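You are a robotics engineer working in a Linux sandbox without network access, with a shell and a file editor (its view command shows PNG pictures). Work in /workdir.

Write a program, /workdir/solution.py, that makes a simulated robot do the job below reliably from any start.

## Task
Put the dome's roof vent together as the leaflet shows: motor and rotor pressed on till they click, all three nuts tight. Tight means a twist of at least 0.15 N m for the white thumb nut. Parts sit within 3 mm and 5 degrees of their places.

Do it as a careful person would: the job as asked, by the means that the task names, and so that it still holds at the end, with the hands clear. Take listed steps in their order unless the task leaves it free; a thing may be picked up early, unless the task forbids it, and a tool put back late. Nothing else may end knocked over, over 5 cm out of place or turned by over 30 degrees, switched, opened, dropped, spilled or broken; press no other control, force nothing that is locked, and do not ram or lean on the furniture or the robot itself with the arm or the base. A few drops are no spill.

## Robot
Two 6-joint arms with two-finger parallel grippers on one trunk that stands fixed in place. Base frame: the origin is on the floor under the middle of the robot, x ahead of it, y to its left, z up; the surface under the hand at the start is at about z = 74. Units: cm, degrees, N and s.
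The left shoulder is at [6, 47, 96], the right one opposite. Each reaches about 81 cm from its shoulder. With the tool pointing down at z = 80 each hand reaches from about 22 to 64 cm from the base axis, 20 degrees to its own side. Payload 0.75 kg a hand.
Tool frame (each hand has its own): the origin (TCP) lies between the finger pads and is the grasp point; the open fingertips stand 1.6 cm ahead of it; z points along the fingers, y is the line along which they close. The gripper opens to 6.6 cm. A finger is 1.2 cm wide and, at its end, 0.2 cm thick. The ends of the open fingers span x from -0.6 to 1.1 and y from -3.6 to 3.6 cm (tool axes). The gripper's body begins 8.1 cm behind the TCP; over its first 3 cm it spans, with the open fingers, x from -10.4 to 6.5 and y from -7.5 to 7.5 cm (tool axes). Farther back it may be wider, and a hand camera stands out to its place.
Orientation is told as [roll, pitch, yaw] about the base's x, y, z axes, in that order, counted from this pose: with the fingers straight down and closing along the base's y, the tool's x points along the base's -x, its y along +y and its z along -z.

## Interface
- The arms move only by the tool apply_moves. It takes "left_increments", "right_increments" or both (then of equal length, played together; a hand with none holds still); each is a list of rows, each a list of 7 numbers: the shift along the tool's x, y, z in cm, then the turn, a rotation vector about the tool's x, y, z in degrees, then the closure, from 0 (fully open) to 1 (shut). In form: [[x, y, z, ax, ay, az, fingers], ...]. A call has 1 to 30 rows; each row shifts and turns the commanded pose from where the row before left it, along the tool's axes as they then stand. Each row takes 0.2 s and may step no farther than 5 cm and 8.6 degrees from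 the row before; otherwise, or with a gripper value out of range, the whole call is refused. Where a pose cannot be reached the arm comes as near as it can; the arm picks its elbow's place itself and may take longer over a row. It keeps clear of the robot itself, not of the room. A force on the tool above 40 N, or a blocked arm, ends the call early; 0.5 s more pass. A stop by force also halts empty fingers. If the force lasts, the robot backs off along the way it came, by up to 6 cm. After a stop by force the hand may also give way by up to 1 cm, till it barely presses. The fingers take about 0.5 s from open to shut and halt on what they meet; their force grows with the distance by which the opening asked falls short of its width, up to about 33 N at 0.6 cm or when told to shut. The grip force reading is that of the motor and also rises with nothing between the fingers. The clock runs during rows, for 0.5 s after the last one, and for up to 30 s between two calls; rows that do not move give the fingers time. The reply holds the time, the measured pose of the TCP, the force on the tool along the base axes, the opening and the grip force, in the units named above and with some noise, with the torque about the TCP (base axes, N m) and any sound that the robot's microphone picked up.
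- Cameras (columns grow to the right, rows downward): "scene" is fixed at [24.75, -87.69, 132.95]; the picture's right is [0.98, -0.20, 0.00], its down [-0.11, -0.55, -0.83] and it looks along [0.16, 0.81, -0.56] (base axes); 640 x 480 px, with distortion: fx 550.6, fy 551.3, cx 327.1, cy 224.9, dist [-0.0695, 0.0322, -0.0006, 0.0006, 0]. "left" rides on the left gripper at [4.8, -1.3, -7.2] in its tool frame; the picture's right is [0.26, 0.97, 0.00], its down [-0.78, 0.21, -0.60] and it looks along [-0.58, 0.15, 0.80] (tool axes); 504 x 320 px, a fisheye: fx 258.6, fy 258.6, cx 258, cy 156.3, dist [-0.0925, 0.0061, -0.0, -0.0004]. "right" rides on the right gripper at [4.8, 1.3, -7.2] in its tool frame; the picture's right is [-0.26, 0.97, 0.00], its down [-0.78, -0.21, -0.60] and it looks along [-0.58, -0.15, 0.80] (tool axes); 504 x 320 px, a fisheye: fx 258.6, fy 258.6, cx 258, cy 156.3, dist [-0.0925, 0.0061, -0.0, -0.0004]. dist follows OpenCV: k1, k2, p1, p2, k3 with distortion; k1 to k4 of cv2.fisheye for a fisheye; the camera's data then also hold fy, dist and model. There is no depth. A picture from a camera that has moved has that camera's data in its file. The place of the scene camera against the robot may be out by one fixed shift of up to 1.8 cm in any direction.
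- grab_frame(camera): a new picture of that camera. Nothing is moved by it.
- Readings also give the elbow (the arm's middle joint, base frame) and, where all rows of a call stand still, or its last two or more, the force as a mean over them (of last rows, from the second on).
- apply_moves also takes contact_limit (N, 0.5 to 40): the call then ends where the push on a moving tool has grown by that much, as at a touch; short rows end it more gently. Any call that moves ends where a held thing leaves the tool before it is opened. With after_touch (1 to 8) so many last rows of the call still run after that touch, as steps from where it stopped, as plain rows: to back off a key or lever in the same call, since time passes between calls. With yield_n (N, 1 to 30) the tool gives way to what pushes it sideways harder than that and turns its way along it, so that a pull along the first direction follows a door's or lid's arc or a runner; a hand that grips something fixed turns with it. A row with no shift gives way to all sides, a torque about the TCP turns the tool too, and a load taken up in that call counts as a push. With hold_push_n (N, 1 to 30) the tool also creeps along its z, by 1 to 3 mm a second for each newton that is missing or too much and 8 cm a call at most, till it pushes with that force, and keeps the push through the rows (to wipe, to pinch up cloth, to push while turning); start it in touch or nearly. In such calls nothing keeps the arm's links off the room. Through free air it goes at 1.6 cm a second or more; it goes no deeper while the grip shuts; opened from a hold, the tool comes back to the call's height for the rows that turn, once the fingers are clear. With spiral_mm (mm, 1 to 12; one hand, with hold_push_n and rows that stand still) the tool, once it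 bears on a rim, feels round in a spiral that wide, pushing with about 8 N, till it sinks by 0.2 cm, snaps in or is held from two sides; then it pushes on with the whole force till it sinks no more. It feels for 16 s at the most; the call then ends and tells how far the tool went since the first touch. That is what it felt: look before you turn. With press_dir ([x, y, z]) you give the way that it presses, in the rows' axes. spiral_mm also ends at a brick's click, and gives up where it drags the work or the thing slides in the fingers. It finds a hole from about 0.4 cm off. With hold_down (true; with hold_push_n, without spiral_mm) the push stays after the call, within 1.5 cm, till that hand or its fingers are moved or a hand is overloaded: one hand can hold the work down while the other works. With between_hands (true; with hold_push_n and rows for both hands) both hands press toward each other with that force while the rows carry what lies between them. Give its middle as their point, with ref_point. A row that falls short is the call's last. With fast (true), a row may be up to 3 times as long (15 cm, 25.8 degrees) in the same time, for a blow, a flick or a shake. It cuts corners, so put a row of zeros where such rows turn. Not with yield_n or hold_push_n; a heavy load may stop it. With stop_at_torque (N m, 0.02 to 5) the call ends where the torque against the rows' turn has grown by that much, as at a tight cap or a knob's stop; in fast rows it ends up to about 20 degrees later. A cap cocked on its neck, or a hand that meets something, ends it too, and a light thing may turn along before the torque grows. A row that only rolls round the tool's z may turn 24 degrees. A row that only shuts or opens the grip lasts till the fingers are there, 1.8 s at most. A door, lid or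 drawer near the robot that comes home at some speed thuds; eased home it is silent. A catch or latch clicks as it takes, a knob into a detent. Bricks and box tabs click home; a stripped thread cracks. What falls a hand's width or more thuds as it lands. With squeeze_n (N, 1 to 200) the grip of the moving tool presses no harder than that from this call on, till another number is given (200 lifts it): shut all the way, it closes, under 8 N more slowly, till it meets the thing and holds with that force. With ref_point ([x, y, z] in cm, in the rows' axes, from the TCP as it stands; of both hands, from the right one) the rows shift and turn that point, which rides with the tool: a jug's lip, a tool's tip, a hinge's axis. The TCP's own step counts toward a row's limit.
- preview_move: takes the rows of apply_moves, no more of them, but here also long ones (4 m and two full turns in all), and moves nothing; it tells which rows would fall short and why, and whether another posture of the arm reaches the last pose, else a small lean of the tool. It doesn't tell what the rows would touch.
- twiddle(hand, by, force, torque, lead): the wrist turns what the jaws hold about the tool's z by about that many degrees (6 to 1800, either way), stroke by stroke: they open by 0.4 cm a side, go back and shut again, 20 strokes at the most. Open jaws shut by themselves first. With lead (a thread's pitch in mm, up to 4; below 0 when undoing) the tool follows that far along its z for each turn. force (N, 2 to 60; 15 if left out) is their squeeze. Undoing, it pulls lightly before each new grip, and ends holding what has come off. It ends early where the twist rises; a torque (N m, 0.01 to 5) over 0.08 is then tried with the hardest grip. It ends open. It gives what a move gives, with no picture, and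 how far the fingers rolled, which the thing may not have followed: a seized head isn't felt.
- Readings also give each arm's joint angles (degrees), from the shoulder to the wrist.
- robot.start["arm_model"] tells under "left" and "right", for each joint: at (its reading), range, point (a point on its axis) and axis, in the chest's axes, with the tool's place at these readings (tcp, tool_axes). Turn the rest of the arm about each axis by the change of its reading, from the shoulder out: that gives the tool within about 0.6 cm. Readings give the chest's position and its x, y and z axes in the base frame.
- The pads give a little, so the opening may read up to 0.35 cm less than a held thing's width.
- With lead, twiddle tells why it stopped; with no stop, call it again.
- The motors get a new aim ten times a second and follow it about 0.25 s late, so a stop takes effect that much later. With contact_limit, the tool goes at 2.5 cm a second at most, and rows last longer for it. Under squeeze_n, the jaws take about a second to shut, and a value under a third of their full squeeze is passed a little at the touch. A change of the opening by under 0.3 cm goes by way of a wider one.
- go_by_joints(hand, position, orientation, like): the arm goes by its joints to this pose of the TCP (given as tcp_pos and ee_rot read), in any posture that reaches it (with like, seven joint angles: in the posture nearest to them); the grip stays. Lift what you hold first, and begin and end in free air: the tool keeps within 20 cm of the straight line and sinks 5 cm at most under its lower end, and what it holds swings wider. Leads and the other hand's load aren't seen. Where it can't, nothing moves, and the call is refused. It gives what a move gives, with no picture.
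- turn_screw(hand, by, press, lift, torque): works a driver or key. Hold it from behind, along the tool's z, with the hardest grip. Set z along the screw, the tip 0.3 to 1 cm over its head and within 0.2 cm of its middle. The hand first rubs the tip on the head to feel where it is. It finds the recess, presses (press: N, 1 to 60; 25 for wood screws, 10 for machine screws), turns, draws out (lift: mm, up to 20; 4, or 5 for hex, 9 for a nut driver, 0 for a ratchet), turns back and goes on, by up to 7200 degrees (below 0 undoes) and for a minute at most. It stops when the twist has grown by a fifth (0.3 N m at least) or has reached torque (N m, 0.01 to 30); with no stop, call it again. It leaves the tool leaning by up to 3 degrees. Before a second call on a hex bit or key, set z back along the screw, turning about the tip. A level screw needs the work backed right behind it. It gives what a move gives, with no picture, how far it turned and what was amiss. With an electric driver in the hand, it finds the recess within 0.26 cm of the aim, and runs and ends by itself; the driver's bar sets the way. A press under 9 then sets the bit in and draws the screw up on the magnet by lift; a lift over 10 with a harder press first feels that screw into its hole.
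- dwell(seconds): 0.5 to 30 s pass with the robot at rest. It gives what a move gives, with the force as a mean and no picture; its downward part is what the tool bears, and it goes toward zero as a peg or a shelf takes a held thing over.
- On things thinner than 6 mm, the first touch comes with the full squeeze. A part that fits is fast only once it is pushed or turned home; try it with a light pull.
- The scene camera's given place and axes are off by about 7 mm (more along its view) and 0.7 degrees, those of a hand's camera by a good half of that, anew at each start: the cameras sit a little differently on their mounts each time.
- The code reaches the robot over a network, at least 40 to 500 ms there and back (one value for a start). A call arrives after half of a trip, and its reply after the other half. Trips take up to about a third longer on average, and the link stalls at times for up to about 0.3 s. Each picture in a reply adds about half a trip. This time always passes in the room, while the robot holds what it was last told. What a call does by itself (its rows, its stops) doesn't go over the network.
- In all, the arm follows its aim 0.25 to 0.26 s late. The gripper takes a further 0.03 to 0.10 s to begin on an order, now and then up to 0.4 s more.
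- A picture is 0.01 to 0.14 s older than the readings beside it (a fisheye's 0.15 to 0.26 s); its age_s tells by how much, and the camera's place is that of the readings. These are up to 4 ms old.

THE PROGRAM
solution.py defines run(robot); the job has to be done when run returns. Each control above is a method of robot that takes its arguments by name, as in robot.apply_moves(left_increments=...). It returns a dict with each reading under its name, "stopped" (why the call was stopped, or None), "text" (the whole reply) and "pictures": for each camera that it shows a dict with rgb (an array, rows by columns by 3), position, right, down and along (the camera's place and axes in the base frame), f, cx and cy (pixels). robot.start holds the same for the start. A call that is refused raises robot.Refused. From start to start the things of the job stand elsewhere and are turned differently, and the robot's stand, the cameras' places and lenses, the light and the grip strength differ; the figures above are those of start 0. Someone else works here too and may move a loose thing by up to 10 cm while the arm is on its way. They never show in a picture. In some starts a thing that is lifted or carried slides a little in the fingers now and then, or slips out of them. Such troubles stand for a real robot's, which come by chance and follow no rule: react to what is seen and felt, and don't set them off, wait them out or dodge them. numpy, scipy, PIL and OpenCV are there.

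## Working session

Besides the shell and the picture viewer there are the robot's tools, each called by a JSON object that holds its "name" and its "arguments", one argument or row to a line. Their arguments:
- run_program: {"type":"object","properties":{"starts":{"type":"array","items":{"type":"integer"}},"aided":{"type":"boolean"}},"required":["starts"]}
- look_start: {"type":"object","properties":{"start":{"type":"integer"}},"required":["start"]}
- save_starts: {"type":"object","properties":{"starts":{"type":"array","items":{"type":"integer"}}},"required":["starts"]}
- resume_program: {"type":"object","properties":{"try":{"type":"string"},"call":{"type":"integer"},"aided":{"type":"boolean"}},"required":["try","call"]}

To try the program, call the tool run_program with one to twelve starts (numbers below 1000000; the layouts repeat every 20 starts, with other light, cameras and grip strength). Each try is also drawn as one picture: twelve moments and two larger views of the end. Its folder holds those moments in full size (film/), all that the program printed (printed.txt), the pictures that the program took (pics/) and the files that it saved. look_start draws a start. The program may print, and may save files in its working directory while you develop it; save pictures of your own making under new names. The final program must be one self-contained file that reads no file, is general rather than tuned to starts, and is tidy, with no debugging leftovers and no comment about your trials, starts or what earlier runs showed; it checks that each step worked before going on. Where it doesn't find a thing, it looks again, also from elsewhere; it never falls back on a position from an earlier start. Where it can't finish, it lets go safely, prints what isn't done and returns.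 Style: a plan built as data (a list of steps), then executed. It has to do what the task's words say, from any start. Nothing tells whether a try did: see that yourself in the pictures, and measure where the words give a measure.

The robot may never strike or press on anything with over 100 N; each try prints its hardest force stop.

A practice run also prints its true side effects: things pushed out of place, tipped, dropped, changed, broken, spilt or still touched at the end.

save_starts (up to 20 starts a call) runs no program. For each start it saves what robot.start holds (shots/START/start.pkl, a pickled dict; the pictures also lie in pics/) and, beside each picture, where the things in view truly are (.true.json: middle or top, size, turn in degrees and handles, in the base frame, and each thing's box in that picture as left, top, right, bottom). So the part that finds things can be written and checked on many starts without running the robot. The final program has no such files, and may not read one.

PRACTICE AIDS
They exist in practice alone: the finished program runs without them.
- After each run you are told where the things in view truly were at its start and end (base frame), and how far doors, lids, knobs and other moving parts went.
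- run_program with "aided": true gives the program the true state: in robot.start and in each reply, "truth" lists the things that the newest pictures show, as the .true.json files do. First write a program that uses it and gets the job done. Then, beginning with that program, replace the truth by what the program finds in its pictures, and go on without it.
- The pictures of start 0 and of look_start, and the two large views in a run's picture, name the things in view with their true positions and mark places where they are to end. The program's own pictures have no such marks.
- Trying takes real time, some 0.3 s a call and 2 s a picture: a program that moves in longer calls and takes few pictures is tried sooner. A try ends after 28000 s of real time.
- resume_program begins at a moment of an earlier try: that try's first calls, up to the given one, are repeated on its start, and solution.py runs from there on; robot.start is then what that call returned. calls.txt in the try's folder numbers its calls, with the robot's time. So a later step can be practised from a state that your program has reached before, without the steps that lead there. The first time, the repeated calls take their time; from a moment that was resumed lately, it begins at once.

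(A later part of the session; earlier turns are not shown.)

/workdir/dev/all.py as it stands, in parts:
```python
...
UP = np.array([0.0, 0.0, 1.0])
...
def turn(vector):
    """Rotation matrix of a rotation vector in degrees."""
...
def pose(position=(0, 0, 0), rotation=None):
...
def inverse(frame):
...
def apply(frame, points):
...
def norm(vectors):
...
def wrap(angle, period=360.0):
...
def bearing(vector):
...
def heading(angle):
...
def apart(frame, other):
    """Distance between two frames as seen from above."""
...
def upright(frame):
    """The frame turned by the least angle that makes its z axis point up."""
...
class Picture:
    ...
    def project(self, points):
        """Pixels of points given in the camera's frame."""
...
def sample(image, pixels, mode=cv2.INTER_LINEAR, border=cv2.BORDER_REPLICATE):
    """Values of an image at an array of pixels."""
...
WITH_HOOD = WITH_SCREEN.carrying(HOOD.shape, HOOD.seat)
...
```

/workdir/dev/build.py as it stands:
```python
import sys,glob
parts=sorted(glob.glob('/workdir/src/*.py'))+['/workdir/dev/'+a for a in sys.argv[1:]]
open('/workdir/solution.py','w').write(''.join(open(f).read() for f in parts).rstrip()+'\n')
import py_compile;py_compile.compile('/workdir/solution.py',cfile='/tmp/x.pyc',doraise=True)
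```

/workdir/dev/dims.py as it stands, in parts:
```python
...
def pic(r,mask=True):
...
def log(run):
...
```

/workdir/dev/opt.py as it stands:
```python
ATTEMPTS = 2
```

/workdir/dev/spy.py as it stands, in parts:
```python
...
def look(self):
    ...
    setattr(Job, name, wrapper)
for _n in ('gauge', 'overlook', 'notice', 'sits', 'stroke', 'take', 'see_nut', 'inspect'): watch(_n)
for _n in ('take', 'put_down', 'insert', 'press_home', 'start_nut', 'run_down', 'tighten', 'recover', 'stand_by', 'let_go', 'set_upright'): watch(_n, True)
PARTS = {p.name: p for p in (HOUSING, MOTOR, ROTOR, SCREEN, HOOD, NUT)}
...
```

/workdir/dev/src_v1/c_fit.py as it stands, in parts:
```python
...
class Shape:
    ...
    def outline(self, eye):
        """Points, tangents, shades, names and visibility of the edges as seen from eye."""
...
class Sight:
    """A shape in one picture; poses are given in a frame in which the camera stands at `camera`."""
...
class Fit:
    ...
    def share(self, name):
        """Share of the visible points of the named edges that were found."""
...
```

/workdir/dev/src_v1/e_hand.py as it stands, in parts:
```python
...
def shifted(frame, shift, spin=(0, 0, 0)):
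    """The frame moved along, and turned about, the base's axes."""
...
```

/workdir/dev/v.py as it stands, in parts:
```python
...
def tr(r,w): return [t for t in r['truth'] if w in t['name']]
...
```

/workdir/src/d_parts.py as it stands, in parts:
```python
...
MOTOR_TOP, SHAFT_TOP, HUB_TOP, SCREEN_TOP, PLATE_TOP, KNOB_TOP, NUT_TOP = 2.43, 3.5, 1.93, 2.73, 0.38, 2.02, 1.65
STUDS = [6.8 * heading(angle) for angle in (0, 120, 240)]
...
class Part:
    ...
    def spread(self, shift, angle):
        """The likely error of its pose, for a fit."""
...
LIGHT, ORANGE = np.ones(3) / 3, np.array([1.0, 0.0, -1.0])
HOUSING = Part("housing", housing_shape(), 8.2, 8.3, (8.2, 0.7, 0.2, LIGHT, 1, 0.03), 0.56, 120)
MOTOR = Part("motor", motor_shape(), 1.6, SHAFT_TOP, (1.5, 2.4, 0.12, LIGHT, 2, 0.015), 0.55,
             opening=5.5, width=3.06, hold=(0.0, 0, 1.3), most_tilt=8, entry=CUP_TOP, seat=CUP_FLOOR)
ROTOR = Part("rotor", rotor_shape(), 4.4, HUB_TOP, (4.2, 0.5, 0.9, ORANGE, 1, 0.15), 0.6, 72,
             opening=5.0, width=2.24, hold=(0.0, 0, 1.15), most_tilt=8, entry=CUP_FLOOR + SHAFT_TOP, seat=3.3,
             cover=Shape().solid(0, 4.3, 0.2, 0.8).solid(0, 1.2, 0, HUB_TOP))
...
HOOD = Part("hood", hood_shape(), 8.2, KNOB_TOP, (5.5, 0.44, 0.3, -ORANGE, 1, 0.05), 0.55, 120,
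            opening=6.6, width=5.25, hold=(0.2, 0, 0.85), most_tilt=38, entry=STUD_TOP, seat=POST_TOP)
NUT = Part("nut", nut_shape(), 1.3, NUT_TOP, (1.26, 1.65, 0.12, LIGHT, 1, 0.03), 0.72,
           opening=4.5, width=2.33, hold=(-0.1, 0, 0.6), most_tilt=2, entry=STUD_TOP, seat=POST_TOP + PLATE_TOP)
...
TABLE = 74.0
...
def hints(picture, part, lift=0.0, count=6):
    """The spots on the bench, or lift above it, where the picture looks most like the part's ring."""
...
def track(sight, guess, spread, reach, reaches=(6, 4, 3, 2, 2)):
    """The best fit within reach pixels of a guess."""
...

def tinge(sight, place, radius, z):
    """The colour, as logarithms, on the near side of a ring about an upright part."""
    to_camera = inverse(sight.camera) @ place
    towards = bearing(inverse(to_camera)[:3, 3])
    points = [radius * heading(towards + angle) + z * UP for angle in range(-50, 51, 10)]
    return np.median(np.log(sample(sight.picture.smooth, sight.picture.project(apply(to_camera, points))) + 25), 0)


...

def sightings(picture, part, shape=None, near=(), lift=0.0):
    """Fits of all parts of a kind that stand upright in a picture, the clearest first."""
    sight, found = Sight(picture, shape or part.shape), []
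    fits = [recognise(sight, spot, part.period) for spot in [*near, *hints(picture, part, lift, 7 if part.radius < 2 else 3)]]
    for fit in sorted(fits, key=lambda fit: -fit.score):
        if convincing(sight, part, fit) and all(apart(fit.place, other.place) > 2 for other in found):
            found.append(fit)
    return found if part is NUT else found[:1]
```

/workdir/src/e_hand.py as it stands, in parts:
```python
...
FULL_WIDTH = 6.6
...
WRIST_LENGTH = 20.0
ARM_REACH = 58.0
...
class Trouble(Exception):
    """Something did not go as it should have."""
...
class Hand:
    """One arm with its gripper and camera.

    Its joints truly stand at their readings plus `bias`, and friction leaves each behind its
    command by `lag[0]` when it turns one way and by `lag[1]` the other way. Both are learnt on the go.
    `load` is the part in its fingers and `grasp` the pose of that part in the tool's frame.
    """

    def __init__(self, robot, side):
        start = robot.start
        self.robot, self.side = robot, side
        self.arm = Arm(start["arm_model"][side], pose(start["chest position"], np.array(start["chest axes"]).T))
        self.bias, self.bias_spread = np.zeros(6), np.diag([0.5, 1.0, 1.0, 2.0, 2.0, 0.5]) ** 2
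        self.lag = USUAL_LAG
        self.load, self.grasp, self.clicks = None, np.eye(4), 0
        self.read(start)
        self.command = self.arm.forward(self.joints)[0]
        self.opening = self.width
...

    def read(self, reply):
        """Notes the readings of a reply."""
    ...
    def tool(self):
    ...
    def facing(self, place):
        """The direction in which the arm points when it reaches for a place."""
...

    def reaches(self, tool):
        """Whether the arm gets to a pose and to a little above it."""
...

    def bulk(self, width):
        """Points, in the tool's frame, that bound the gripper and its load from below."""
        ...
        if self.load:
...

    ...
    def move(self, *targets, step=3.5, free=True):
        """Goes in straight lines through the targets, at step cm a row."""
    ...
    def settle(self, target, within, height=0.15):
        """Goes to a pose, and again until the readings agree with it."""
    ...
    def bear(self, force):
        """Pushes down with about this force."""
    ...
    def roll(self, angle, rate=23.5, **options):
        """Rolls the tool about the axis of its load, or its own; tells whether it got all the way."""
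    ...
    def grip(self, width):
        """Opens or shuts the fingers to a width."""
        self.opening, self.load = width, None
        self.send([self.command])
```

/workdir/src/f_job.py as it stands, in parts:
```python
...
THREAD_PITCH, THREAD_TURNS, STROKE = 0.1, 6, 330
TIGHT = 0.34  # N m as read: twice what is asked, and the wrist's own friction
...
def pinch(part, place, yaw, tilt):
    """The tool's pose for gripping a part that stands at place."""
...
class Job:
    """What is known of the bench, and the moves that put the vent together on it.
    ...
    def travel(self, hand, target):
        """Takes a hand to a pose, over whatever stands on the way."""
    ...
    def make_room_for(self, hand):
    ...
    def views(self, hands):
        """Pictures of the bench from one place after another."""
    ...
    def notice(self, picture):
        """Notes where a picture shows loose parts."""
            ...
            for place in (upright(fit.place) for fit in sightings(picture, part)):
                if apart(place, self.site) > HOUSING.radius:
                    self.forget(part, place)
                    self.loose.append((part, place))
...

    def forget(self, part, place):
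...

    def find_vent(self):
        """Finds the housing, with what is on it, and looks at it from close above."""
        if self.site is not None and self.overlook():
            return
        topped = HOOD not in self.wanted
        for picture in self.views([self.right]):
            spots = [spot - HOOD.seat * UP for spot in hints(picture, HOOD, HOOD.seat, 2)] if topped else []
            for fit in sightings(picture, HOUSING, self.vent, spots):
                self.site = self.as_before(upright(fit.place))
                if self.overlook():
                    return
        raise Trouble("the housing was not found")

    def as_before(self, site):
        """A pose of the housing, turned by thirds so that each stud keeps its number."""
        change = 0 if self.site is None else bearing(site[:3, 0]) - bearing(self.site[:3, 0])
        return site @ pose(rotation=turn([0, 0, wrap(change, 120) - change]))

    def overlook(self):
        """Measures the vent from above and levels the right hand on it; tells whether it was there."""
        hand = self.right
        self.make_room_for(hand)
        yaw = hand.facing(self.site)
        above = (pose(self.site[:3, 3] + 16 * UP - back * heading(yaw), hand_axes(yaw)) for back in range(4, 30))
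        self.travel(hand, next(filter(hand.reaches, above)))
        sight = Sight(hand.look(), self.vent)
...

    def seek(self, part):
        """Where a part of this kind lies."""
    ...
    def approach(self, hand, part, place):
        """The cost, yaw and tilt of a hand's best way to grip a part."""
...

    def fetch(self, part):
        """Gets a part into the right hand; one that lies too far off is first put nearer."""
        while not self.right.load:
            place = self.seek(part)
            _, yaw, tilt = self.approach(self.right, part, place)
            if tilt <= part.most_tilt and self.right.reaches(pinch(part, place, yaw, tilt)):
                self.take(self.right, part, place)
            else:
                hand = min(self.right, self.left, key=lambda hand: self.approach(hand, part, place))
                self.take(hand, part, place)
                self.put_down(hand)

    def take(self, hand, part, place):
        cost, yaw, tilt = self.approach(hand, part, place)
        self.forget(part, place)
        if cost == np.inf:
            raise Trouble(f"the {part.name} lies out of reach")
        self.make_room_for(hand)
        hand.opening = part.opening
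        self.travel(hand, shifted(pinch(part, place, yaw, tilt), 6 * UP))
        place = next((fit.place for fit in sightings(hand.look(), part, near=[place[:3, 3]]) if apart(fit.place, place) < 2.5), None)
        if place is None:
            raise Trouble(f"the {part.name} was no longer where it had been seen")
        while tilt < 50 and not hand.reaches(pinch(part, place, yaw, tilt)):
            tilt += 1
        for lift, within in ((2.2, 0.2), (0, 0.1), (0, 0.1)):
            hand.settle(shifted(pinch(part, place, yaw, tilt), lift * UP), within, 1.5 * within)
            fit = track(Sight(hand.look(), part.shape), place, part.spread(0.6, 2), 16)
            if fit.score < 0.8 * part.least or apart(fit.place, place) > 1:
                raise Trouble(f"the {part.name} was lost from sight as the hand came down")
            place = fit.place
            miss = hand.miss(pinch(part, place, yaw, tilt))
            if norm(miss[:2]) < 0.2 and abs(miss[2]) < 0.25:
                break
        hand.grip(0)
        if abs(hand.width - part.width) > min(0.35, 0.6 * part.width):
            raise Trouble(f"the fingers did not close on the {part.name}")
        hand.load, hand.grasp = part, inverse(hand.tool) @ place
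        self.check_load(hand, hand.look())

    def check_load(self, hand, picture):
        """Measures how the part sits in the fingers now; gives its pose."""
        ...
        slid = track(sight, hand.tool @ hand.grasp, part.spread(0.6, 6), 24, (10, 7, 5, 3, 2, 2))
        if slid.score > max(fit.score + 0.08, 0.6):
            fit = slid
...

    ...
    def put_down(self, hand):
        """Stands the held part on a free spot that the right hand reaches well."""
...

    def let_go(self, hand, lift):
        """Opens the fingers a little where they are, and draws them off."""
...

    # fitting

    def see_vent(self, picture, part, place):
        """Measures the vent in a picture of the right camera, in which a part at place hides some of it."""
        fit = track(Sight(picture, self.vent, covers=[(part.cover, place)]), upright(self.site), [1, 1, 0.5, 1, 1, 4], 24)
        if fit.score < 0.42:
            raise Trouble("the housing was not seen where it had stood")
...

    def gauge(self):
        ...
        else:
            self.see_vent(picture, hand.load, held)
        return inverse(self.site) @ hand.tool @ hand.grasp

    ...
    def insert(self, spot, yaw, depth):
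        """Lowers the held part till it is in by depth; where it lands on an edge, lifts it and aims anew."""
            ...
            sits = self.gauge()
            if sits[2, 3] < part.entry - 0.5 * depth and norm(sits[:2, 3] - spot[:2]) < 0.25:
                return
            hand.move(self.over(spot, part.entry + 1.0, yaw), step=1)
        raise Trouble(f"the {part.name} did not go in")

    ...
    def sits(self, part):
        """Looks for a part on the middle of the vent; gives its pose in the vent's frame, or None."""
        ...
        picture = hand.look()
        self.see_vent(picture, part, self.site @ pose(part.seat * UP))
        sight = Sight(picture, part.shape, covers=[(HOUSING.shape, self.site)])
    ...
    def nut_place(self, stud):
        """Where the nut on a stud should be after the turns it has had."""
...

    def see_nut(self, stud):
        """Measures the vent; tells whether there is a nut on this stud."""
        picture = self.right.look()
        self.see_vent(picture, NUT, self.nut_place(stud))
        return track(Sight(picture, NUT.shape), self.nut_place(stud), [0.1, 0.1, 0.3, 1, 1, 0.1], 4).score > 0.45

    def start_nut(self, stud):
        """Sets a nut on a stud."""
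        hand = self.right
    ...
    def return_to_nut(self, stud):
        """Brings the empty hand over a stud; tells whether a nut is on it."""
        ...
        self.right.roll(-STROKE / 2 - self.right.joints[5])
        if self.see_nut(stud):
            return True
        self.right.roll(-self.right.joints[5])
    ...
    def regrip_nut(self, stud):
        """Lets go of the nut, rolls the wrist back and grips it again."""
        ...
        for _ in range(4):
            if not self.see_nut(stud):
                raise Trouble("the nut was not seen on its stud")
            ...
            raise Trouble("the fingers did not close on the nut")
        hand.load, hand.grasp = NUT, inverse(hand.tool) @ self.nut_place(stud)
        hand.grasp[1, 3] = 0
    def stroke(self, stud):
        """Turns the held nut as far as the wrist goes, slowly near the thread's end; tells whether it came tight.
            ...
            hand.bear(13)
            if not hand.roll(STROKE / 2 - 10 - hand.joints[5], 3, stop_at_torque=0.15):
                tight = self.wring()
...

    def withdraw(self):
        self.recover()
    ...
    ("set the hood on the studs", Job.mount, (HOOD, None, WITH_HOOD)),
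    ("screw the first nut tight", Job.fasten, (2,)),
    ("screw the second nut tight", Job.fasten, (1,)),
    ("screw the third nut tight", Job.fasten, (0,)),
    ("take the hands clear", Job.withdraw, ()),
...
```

```bash
cd /workdir; cp -r src dev/src_v2; python3 - <<'EOF'
import re
def sub(f,a,b):
    s=open(f).read(); assert s.count(a)==1,(f,a,s.count(a)); open(f,'w').write(s.replace(a,b))
def between(f,a,b,new):
    s=open(f).read(); i=s.index(a); j=s.index(b,i); open(f,'w').write(s[:i]+new+s[j:])
P='src/d_parts.py';H='src/e_hand.py';J='src/f_job.py'
between(P,'def tinge(','def sightings(','''def tinges(sight, place, radius, z):
    """The colours, as logarithms, all round a ring about a part's axis."""
    points = apply(inverse(sight.camera) @ place, [radius * heading(angle) + z * UP for angle in range(0, 360, 15)])
    return np.log(sample(sight.picture.smooth, sight.picture.project(points)) + 25)


def convincing(sight, part, fit):
    """Whether a fit shows the part itself and not something like it."""
    def tinge(radius, z):
        return np.median(tinges(sight, fit.place, radius, z), 0)
    eye = apply(inverse(fit.place), sight.camera[:3, 3])
    if fit.score < part.least or norm(eye) > 52 or fit.count < min(0.5 * sight.shape.outline(eye)[-1].sum(), 70):
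        return False
    if part is MOTOR:
        top = tinges(sight, fit.place, 1.05, MOTOR_TOP)
        return fit.share("top") > 0.6 and np.abs(top - np.roll(top, 2, 0)).mean() < 0.11 and abs(top.mean(0) @ ORANGE) < 0.3
    if part is ROTOR:
        return (tinge(0.7, HUB_TOP) - tinge(5.5, 0)) @ ORANGE > 0.15
    if part is NUT:
        return fit.share("hole") > 0.6 and (tinge(0.8, NUT_TOP) - tinge(0, NUT_TOP)) @ LIGHT > 0.12
    return True


''')
sub(P,'(1.5, 2.4, 0.12, LIGHT, 2, 0.015), 0.55,','(1.5, 2.4, 0.12, LIGHT, 2, 0.015), 0.6,')
between(H,'    def reaches(','    def bulk(','''    def overreach(self, tool):
        """By how much a pose, or one a little above it, lies beyond the arm's easy reach."""
        wrist = apply(tool, [0, 0, -WRIST_LENGTH]) - self.arm.shoulder
        return max(norm(wrist) - ARM_REACH, norm(wrist + 6 * UP) - ARM_REACH, 16 - norm(wrist))

    def reaches(self, tool):
        return self.overreach(tool) < 0

''')
sub(H,'''    `load` is the part in its fingers and `grasp` the pose of that part in the tool's frame.
''','''    `load` is the part in its fingers and `grasp` the pose of that part in the tool's frame;
    `caught` tells that the load is held by something else as well.
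''')
sub(H,'self.load, self.grasp, self.clicks = None, np.eye(4), 0','self.load, self.grasp, self.caught, self.clicks = None, np.eye(4), False, 0')
sub(H,'self.opening, self.load = width, None','self.opening, self.load, self.caught = width, None, False')
sub(J,'''                if apart(place, self.site) > HOUSING.radius:
''','''                larger = [(kind, where) for kind, where in self.loose + [(HOUSING, self.site)] if kind is HOUSING or kind.radius > 2 * part.radius]
                if all(apart(place, where) > kind.radius for kind, where in larger):
''')
between(J,'    def find_vent(','    def overlook(','''    def find_vent(self):
        """Finds the housing, with what is on it, and looks at it from close above."""
        topped = HOOD not in self.wanted
        if self.site is not None and (self.overlook() or (self.brought is HOOD and not topped)):
            return
        for picture in self.views([self.right]):
            spots = [spot - HOOD.seat * UP for spot in hints(picture, HOOD, HOOD.seat, 2)] if topped else []
            for fit in sightings(picture, HOUSING, self.vent, spots):
                self.site = self.numbered(upright(fit.place))
                if self.overlook():
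                    return
        raise Trouble("the housing was not found")

    def numbered(self, site):
        """A pose of the housing, turned by thirds so that each stud keeps its number; at first the nearest gets 0."""
        change = bearing(site[:3, 0]) - (self.right.facing(site) + 180 if self.site is None else bearing(self.site[:3, 0]))
        return site @ pose(rotation=turn([0, 0, wrap(change, 120) - change]))

''')
between(J,'    def fetch(','    def check_load(','''    def fetch(self, part):
        """Gets a part into the right hand; one that lies too far off is first put nearer."""
        for _ in range(5):
            place = self.seek(part)
            cost, _, tilt = self.approach(self.right, part, place)
            direct = cost < np.inf and tilt <= part.most_tilt
            hand = self.right if direct else min(self.right, self.left, key=lambda hand: self.approach(hand, part, place))
            if self.take(hand, part, place):
                if direct:
                    return
                self.put_down(hand)
        raise Trouble(f"the {part.name} was not where it had been seen")

    def take(self, hand, part, place):
        """Grips a part that was seen at a place; tells whether it was still there."""
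        cost, yaw, tilt = self.approach(hand, part, place)
        self.forget(part, place)
        if cost == np.inf:
            raise Trouble(f"the {part.name} lies out of reach")
        self.make_room_for(hand)
        hand.opening = FULL_WIDTH
        self.travel(hand, shifted(pinch(part, place, yaw, tilt), turn([0, 0, yaw]) @ [-2, -part.hold[1], 6]))
        picture = hand.look()
        place = next((fit.place for fit in sightings(picture, part, near=[place[:3, 3]]) if apart(fit.place, place) < 3), None)
        if place is None:
            self.notice(picture)
            return False
        self.forget(part, place)
        while tilt < 50 and not hand.reaches(pinch(part, place, yaw, tilt)):
            tilt += 1
        hand.opening = part.opening
        self.travel(hand, shifted(pinch(part, place, yaw, tilt), 2.2 * UP))
        for lift, within in ((2.2, 0.25), (0, 0.1), (0, 0.1)):
            hand.settle(shifted(pinch(part, place, yaw, tilt), lift * UP), within, 1.5 * within)
            fit = track(Sight(hand.look(), part.shape), place, part.spread(0.6, 0.5), 16)
            if fit.score < 0.8 * part.least or apart(fit.place, place) > 1:
                raise Trouble(f"the {part.name} was lost from sight as the hand came down")
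            place = fit.place
            miss = hand.miss(pinch(part, place, yaw, tilt))
            if norm(miss[:2]) < 0.2 and abs(miss[2]) < 0.25:
                break
        hand.grip(0)
        if abs(hand.width - part.width) > min(0.35, 0.6 * part.width):
            raise Trouble(f"the fingers did not close on the {part.name}")
        hand.load, hand.grasp = part, inverse(hand.tool) @ place
        self.check_load(hand, hand.look())
        return True

''')
sub(J,'''        if slid.score > max(fit.score + 0.08, 0.6):''','''        if slid.score > fit.score + 0.08 and (slid.score > 0.6 or fit.score < 0.4):''')
sub(J,'''    # fitting

''','''    def draw_nearer(self, spot):
        """Slides the vent by its nearest stud if a spot on it lies at the very end of the right arm's reach."""
        hand = self.right

        def at(point):
            place = upright(self.site @ pose(point + (NUT.seat - 0.35) * UP))
            return pinch(NUT, place, hand.facing(place), 0)
        for _ in range(3):
            if hand.overreach(at(spot)) < 1.5:
                return
            way = -max(hand.overreach(at(stud)) for stud in STUDS) * heading(hand.facing(self.site))
            self.make_room_for(hand)
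            hand.opening = NUT.opening
            self.travel(hand, shifted(at(STUDS[0]), 3 * UP))
            self.see_vent(hand.look())
            hand.settle(at(STUDS[0]), 0.15)
            hand.grip(0)
            hand.move(shifted(hand.tool, way + 0.15 * UP), step=0.3, free=False)
            self.let_go(hand, 5)
            self.site = shifted(self.site, way)
            self.find_vent()
        raise Trouble("the housing stands out of reach")

    # fitting

''')
between(J,'    def see_vent(','        if fit.score < 0.42','''    def see_vent(self, picture, *hiding):
        """Measures the vent in a picture of the right camera; hiding gives parts, with their poses, that cover some of it."""
        sight = Sight(picture, self.vent, covers=[(part.cover, place) for part, place in hiding])
        fit = track(sight, upright(self.site), [1, 1, 0.5, 1, 1, 4], 24)
''')
sub(J,'self.see_vent(picture, hand.load, held)','self.see_vent(picture, (hand.load, held))')
sub(J,'self.see_vent(picture, part, self.site @ pose(part.seat * UP))','self.see_vent(picture, (part, self.site @ pose(part.seat * UP)))')
sub(J,'self.see_vent(picture, NUT, self.nut_place(stud))','self.see_vent(picture, (NUT, self.nut_place(stud)))')
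sub(J,'''norm(sits[:2, 3] - spot[:2]) < 0.25:
                return
''','''norm(sits[:2, 3] - spot[:2]) < 0.25:
                hand.caught = True
                return
''')
sub(J,'''        hand = self.right
        self.fetch(part)
''','''        hand = self.right
        if not hand.load:
            self.draw_nearer(np.zeros(3))
            self.fetch(part)
''')
sub(J,'''        hand = self.right
        self.fetch(NUT)
''','''        hand = self.right
        self.fetch(NUT)
''')
sub(J,'hand.load, hand.grasp = NUT, inverse(hand.tool) @ self.nut_place(stud)','hand.load, hand.grasp, hand.caught = NUT, inverse(hand.tool) @ self.nut_place(stud), True')
between(J,'''            if not hand.roll(STROKE / 2 - 10''','    def withdraw(','''            free = hand.roll(min(STROKE / 2 - 10 - hand.joints[5], 89), 3, stop_at_torque=max(0.2 - max(hand.twist, 0), 0.08))
            tight = (hand.twist > 0.2 or not free) and self.wring()
        self.turned[stud] += hand.joints[5] - first
        return tight

    def wring(self):
        """Raises the twist on the held nut little by little; tells whether it stood the full measure, or all the fingers hold."""
        hand, twists = self.right, [0.0] * 3
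        hand.bear(13)
        while len(twists) < 15 and np.mean(twists[-3:]) < TIGHT:
            hand.roll(0.7)
            twists.append(hand.twist)
        return np.mean(twists[-3:]) >= TIGHT or np.mean(twists[-7:]) > 0.8 * TIGHT

    def fasten(self, stud):
        """Screws a nut onto a stud, stroke by stroke, till it is tight."""
        hand = self.right
        self.draw_nearer(STUDS[stud])
        if stud not in self.turned or not self.return_to_nut(stud):
            self.start_nut(stud)
            self.stroke(stud)
        for _ in range(THREAD_TURNS + 4):
            self.regrip_nut(stud)
            if self.stroke(stud):
                self.let_go(hand, 3)
                hand.roll(-hand.joints[5])
                nut = self.see_nut(stud)
                if nut is None or nut[2, 3] > NUT.seat + 0.3:
                    raise Trouble("the nut was not seen to sit on the hood")
                return
        raise Trouble("the nut did not come tight")

    # when things go wrong

    def recover(self):
        """Leaves both hands empty and above everything; a load that does not come along freely is let go of."""
        for hand in (self.left, self.right):
            if hand.load and not hand.caught:
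                hand.caught = True
                hand.move(shifted(hand.tool, 3 * UP), step=0.5)
            elif hand.load or hand.tool[2, 3] < TABLE + 12:
                self.let_go(hand, 5)
            if abs(hand.joints[5]) > 90:
                hand.roll(-hand.joints[5])
            if hand.load:
                self.make_room_for(hand)
                self.put_down(hand)

''')
between(J,'    def see_nut(','    def start_nut(','''    def see_nut(self, stud):
        """Measures the vent; gives the pose, in its frame, of the nut on this stud, or None."""
        picture = self.right.look()
        self.see_vent(picture, (NUT, self.nut_place(stud)))
        fit = track(Sight(picture, NUT.shape), self.nut_place(stud), [0.03, 0.03, 0.3, 1, 1, 0.1], 4)
        return inverse(self.site) @ fit.place if fit.score > 0.5 else None

''')
sub(J,'''        if self.see_nut(stud):
''','''        if self.see_nut(stud) is not None:
''')
sub(J,'if not self.see_nut(stud):','if self.see_nut(stud) is None:')
sub(J,'''Job.fasten, (2,)),
    ("screw the second nut tight", Job.fasten, (1,)),''','''Job.fasten, (1,)),
    ("screw the second nut tight", Job.fasten, (2,)),''')
EOF
cat > dev/ed.py <<'EOF'
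P='/workdir/src/d_parts.py';H='/workdir/src/e_hand.py';J='/workdir/src/f_job.py';F='/workdir/src/c_fit.py';S='/workdir/dev/spy.py'
def sub(f,a,b):
    s=open(f).read(); assert s.count(a)==1,(f,a,s.count(a)); open(f,'w').write(s.replace(a,b))
def between(f,a,b,new):
    s=open(f).read(); i=s.index(a); j=s.index(b,i); open(f,'w').write(s[:i]+new+s[j:])
EOF
cat dev/common.py dev/dims.py | head -90; cat dev/data.py
```

```text
import sys,pickle,glob,json
sys.path.insert(0,'/workdir/dev')
from mont import mont
import numpy as np
np.set_printoptions(precision=3,suppress=True,linewidth=170)
exec(compile(''.join(open(f).read() for f in sorted(glob.glob('/workdir/src/*.py'))),'/workdir/dev/all.py','exec'))
open('/workdir/dev/all.py','w').write(''.join(open(f).read() for f in sorted(glob.glob('/workdir/src/*.py'))))
from common import *
def draw(sight,place,s=3,box=None,img=None,gamma=1):
    im=cv2.resize((255*(sight.picture.rgb[:,:,::-1]/255)**gamma).astype(np.uint8),None,fx=s,fy=s,interpolation=cv2.INTER_CUBIC) if img is None else img
    tr=sight.trace(place);o,w=sight.match(tr,3)
    for p,oo,ww in zip(tr.pixels,o,w):
        cv2.circle(im,tuple(np.round(((p+.5)*s-.5)*16).astype(int)),16,(0,255,0) if abs(oo)<1 and ww>.2 else (0,0,255),-1,cv2.LINE_AA,4)
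    if box and len(tr.pixels):
        c=((tr.pixels.min(0)+tr.pixels.max(0))/2*s);im=cv2.getRectSubPix(im,(int(box[0]*s),int(box[1]*s)),tuple(np.round(c)+.5))
    return im
def bundle(make,d,free,pics,places,spread,iters=(4,3,2,2,2,2),covers=None,sig=0.3,exp=None):
    """dims + poses"""
    d0=dict(d);exp=exp or list(places)
    for reach in iters:
        n=len(free);N=np.eye(n)/sig**2;b=-np.array([d[k]-d0[k] for k in free])/sig**2;keep=[]
        shapes=[make({**d,k:d[k]+.01}) for k in free];sh=make(d);sc=[]
        for i,P in enumerate(pics):
            S=Sight(P,sh,covers=covers[i] if covers else ())
            f=Fit([S],places[i],spread,(reach,),expected=exp[i]);places[i]=f.place;sc.append(f.score)
            J,o,w,_=f.measure([S],reach);tr=S.trace(f.place);eye=inverse(tr.to_camera)[:3,3]
            D=np.array([np.sum((P.project(apply(tr.to_camera,s2.outline(eye)[0][tr.index]))-tr.pixels)*tr.left,1)/.01 for s2 in shapes]).T
            w=w/(1+(o/(.5*reach))**2)**2
            A=J.T@(J*w[:,None])+np.diag(1/np.array(spread,float)**2);B=J.T@(D*w[:,None])
            dr=inverse(exp[i])@f.place;dr=np.r_[dr[:3,3],turn_of(dr)]
            N+=D.T@(D*w[:,None])-B.T@np.linalg.solve(A,B);b+=D.T@(w*o)-B.T@np.linalg.solve(A,J.T@(w*o)-dr/np.array(spread,float)**2)
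        x=np.linalg.solve(N,b)
        for k,v in zip(free,x): d[k]+=v
    print({k:(round(float(d[k]),3),round(float(e),3)) for k,e in zip(free,np.sqrt(np.diag(np.linalg.inv(N))))},np.round(sc,2))
    return d
def darkmask(P):
    m=(cv2.GaussianBlur(P.rgb.max(2),(0,0),1.5)<48).astype(np.uint8)
    n,l=cv2.connectedComponents(m);m=np.isin(l,[k for k in np.unique(l[-1]) if k])
    P.usable[cv2.dilate(m.astype(np.uint8),np.ones((9,9)))>0]=0
    return P

_st=pickle.load(open('/workdir/shots/0/start.pkl','rb'))
class _R: start=_st
_H={s:Hand(_R,s) for s in ('left','right')}
def pic(r,mask=True):
    d=dict(_st['pictures'][r['side']]);d['rgb']=r['rgb'];P=Picture(d);P.camera=r['camera'].copy()
    if 'lens' in r: P.focal,P.middle,P.dist=r['lens']
    h=_H[r['side']];h.mount=r['mount'];h.width=r['width']
    if mask: h.mask_fingers(P)
    P.log=r;P.tool=r['camera']@inverse(r['mount']);return P
def log(run):
    L=pickle.load(open(sorted(glob.glob('/workdir/runs/%s*'%run))[0]+'/log.pkl','rb'))
    for r in L:
        if 'png' in r: r['rgb']=cv2.imdecode(r.pop('png'),1)
    return L
def tpose(t):
    w=t['name'].split()[-1]
    return pose([*t['centre'][:2],(t['foot_top_z'][0]+t['foot_top_z'][1]-t['size'][2])/2 if t['foot_top_z'][0]>74.01 else 74],turn([0,0,t['yaw']+(144 if w=='rotor' else 90)]))
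def desc(T): return '%s %s' % (T[:3, 3], turn_of(T))
from dims import *
import dims,os
def survey_set():
    if os.path.exists('/tmp/sv.pkl'): return pickle.load(open('/tmp/sv.pkl','rb'))
    out=[]
    for run in sorted(glob.glob('/workdir/runs/021*')):
        for r in pickle.load(open(run+'/log.pkl','rb')):
            if 'rgb' in r: r['tag']=run[-2:]+'/%d'%r['n'];out.append(r)
    for n in range(20):
        class R: start=pickle.load(open('/workdir/shots/%d/start.pkl'%n,'rb'))
        for s in('left','right'):
            h=Hand(R,s);h.calibrate([R.start['pictures'][s]])
            out.append(dict(side=s,rgb=R.start['pictures'][s]['rgb'],camera=h.tool@h.mount,mount=h.mount,width=h.width,truth=json.load(open('/workdir/shots/%d/pics/000_%s.true.json'%(n,s)))['things'],tag='%d%s'%(n,s[0]),n=0))
    pickle.dump(out,open('/tmp/sv.pkl','wb'));return out
```

```bash
cd /workdir/dev; cat > t19.py <<'EOF'
from v import *
A=[];B=[]
for run in sys.argv[1].split(','):
  for r in log(run):
    if r['side']!='right' or 'hood' in r['wanted'] or r['where'][-1] not in('see_nut','overlook','draw_nearer'): continue
    P=pic(r);f=track(Sight(P,WITH_HOOD),upright(r['site']),[1,1,.5,1,1,4],24);H=tr(r,'housing')
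    if not H: continue
    for k in range(3):
        p=f.place@pose(STUDS[k]);off=p[:2,3]-f.place[:2,3]
        T=[t for t in tr(r,'nut') if norm(np.array(t['centre'][:2])-H[0]['centre'][:2]-off)<1.5]
        h=NUT.seat+.1*max(6-r['turned'].get(k,0)/360,0)
        S=Sight(P,NUT.shape);g=track(S,p@pose(h*UP),[.03,.03,.3,1,1,.1],4);e=(inverse(p)@g.place)[:3,3]
        near=apart(p,P.tool)<2
        if g.count>40: (A if T else B).append((r['n'],near,g.score,g.share('hole'),norm(e[:2]),e[2]-h,e[2]-(T[0]['foot_top_z'][0]-74 if T else 0)))
for X in A,B:
    X=np.array(X);print(len(X));print(np.percentile(X[:,2:],[0,10,50,90,100],axis=0))
A=np.array(A);print(np.percentile(A[A[:,1]>0,2:],[0,10,50,90,100],axis=0))
EOF
python3 t19.py 025_start2; python3 t17.py 022,023,025 motor rotor nut
```

```text
26
[[ 0.586  0.758  0.007 -0.064 -0.091]
 [ 0.624  0.885  0.01  -0.034 -0.08 ]
 [ 0.687  0.951  0.029  0.005  0.012]
 [ 0.843  0.983  0.05   0.1    0.069]
 [ 0.879  0.99   0.053  0.108  0.106]]
7
[[ 0.086  0.     0.002 -0.414  6.806]
 [ 0.099  0.     0.002 -0.011  7.209]
 [ 0.115  0.     0.003  0.28   7.5  ]
 [ 0.149  0.     0.003  0.361  7.581]
 [ 0.159  0.     0.003  0.386  7.606]]
[[ 0.586  0.758  0.007 -0.064 -0.091]
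 [ 0.609  0.883  0.009 -0.037 -0.083]
 [ 0.676  0.954  0.038 -0.02  -0.033]
 [ 0.707  0.985  0.051  0.101  0.077]
 [ 0.741  0.99   0.053  0.108  0.106]]
motor 54 [0.63, 0.65, 0.65, 0.65, 0.66] 0.74 29
   miss 2 [(34, '23_start0/3'), (34, '25_start0/3')]
   false 7 [(0.63, '26/10', [57.0, -37.0, 74.0]), (0.63, '28/10', [56.0, -44.0, 74.0]), (0.64, '34/10', [59.0, -39.0, 74.0]), (0.62, '3l', [46.0, -35.0, 74.0]), (0.61, '7r', [36.0, -3.0, 74.0]), (0.65, '9l', [32.0, 0.0, 74.0]), (0.62, '22_start2/74', [55.0, -37.0, 74.0])]
rotor 92 [0.67, 0.67, 0.68, 0.81, 0.83] 0.895 15
   miss 0 []
   false 0 []
nut 284 [0.79, 0.79, 0.79, 0.79, 0.79] 0.89 23
   miss 2 [(41, '25/4'), (36, '26/6')]
   false 1 [(0.73, '22_start0/91', [53.0, 2.0, 74.0])]
```

```bash
cd /workdir; sed -i 's/return inverse(self.site) @ fit.place if fit.score > 0.5 else None\n\n    def start_nut//' src/f_job.py; python3 - <<'EOF'
import sys;sys.path.insert(0,'dev')
from ed import *
sub(J,'''[0.03, 0.03, 0.3, 1, 1, 0.1], 4)
        return inverse(self.site) @ fit.place if fit.score > 0.5 else None''','''[0.03, 0.03, 0.3, 1, 1, 0.1], 4)
        return inverse(self.site) @ fit.place if fit.score > 0.4 else None''')
sub(S,"'start_nut', 'run_down', 'tighten',","'start_nut', 'draw_nearer',")
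sub(S,"'see_nut', 'inspect')","'see_nut', 'wring')")
EOF
echo "ATTEMPTS = 4" > dev/opt.py; python3 dev/build.py spy.py opt.py
```

```text
(no output)
```

{"name": "run_program", "arguments": {
  "starts": [43,44],
  "aided": true
}}

```text
start 43: the program ran to its end; ended at 899 s after 737 calls; force stops 0; side effects: none; picture: runs/026_start43/film.png
truly, at the start (base frame, cm): vent housing middle [48.2, -14.2, 77.8], turned -90.0 degrees; insect screen middle [49.8, -35.3, 75.4], turned -97.0 degrees; solar hood middle [50.7, 5.8, 75.0], turned -90.0 degrees; fan motor middle [28.9, -12.6, 75.7], turned -125.0 degrees; fan rotor middle [35.0, -31.6, 75.0], turned -82.0 degrees; white thumb nut middle [33.3, 9.0, 74.8], turned -103.0 degrees; white thumb nut middle [28.3, -0.9, 74.8], turned -76.0 degrees; white thumb nut middle [35.1, -1.1, 74.8], turned -124.0 degrees; vent leaflet middle [72.0, -31.2, 87.3], turned -90.0 degrees; brass post middle [35.7, -59.2, 79.8], turned -90.0 degrees; green mosaic pane middle [54.7, -52.9, 79.4], turned 0.0 degrees
truly, at the end (base frame, cm): vent housing middle [41.4, -9.0, 77.8], turned -150.0 degrees; insect screen middle [41.4, -8.9, 78.8], turned -147.0 degrees; solar hood middle [41.5, -8.9, 81.2], turned -150.0 degrees; white thumb nut middle [33.3, 9.0, 74.8], turned -103.0 degrees; white thumb nut middle [44.8, -14.8, 81.5], turned -21.0 degrees; white thumb nut middle [44.8, -3.1, 81.5], turned -17.0 degrees; brass post middle [35.7, -59.2, 79.8], turned -90.0 degrees; brass post middle [40.7, -59.2, 79.8], turned -90.0 degrees; brass post middle [35.7, -64.2, 79.8], turned -90.0 degrees; green mosaic pane middle [54.7, -52.9, 79.4], turned 0.0 degrees; brass post middle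 [40.7, -64.2, 79.8], turned -90.0 degrees; yellow mosaic pane middle [54.7, -56.5, 79.4], turned 0.0 degrees; post holder middle [38.2, -64.2, 74.9], turned -90.0 degrees; brass post middle [35.7, -69.2, 79.8], turned -90.0 degrees; purple mosaic pane middle [54.7, -60.1, 79.4], turned 0.0 degrees; brass post middle [40.7, -69.2, 79.8], turned -90.0 degrees
truly, parts that move: dome door turns from 0 (shut) to 95 (open) degrees: 0 at the start, 0 to 0 on the way, 0 at the end
screw the first nut tight: the housing was not seen where it had stood
screw the second nut tight: the housing was not seen where it had stood
screw the second nut tight: the housing stands out of reach
screw the second nut tight: the housing stands out of reach
screw the second nut tight: the housing stands out of reach
Not done: screw the second nut tight; screw the third nut tight; take the hands clear
 real 1695 cpu 30

start 44: the program ran to its end; ended at 660 s after 487 calls; force stops 0; side effects: none; picture: runs/026_start44/film.png
truly, at the start (base frame, cm): vent housing middle [48.2, -14.2, 77.8], turned -90.0 degrees; insect screen middle [52.7, -33.6, 75.4], turned -91.0 degrees; solar hood middle [50.7, 5.8, 75.0], turned -90.0 degrees; fan motor middle [28.0, -18.3, 75.7], turned -65.0 degrees; fan rotor middle [34.7, -35.8, 75.0], turned -119.0 degrees; white thumb nut middle [39.8, -1.0, 74.8], turned -95.0 degrees; white thumb nut middle [32.0, 1.0, 74.8], turned -80.0 degrees; white thumb nut middle [31.4, -5.7, 74.8], turned -67.0 degrees; brass post middle [35.7, -59.2, 79.8], turned -90.0 degrees; brass post middle [40.7, -59.2, 79.8], turned -90.0 degrees; green mosaic pane middle [54.7, -52.9, 79.4], turned 0.0 degrees; yellow mosaic pane middle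 [54.7, -56.5, 79.4], turned 0.0 degrees; brass post middle [35.7, -64.2, 79.8], turned -90.0 degrees; brass post middle [40.7, -64.2, 79.8], turned -90.0 degrees; vent leaflet middle [72.0, -31.2, 87.3], turned -90.0 degrees; purple mosaic pane middle [54.7, -60.1, 79.4], turned 0.0 degrees
truly, at the end (base frame, cm): vent housing middle [46.6, -15.6, 77.8], turned -95.0 degrees; insect screen middle [46.6, -15.6, 78.8], turned -85.0 degrees; solar hood middle [46.6, -15.6, 81.2], turned -95.0 degrees; white thumb nut middle [42.7, -21.2, 81.5], turned 23.0 degrees; white thumb nut middle [43.8, -9.4, 81.5], turned 38.0 degrees; white thumb nut middle [53.4, -16.2, 81.5], turned 51.0 degrees; brass post middle [35.7, -59.2, 79.8], turned -90.0 degrees; brass post middle [40.7, -59.2, 79.8], turned -90.0 degrees; brass post middle [35.7, -64.2, 79.8], turned -90.0 degrees; brass post middle [40.7, -64.2, 79.8], turned -90.0 degrees; green mosaic pane middle [54.7, -52.9, 79.4], turned 0.0 degrees; post holder middle [38.2, -64.2, 74.9], turned -90.0 degrees; yellow mosaic pane middle [54.7, -56.5, 79.4], turned 0.0 degrees; brass post middle [35.7, -69.2, 79.8], turned -90.0 degrees; brass post middle [40.7, -69.2, 79.8], turned -90.0 degrees; purple mosaic pane middle [54.7, -60.1, 79.4], turned 0.0 degrees
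truly, parts that move: dome door turns from 0 (shut) to 95 (open) degrees: 0 at the start, 0 to 0 on the way, 0 at the end
press the motor into its cup till it clicks: the motor was lost from sight as the hand came down
The vent is put together.
 real 1044 cpu 17
```

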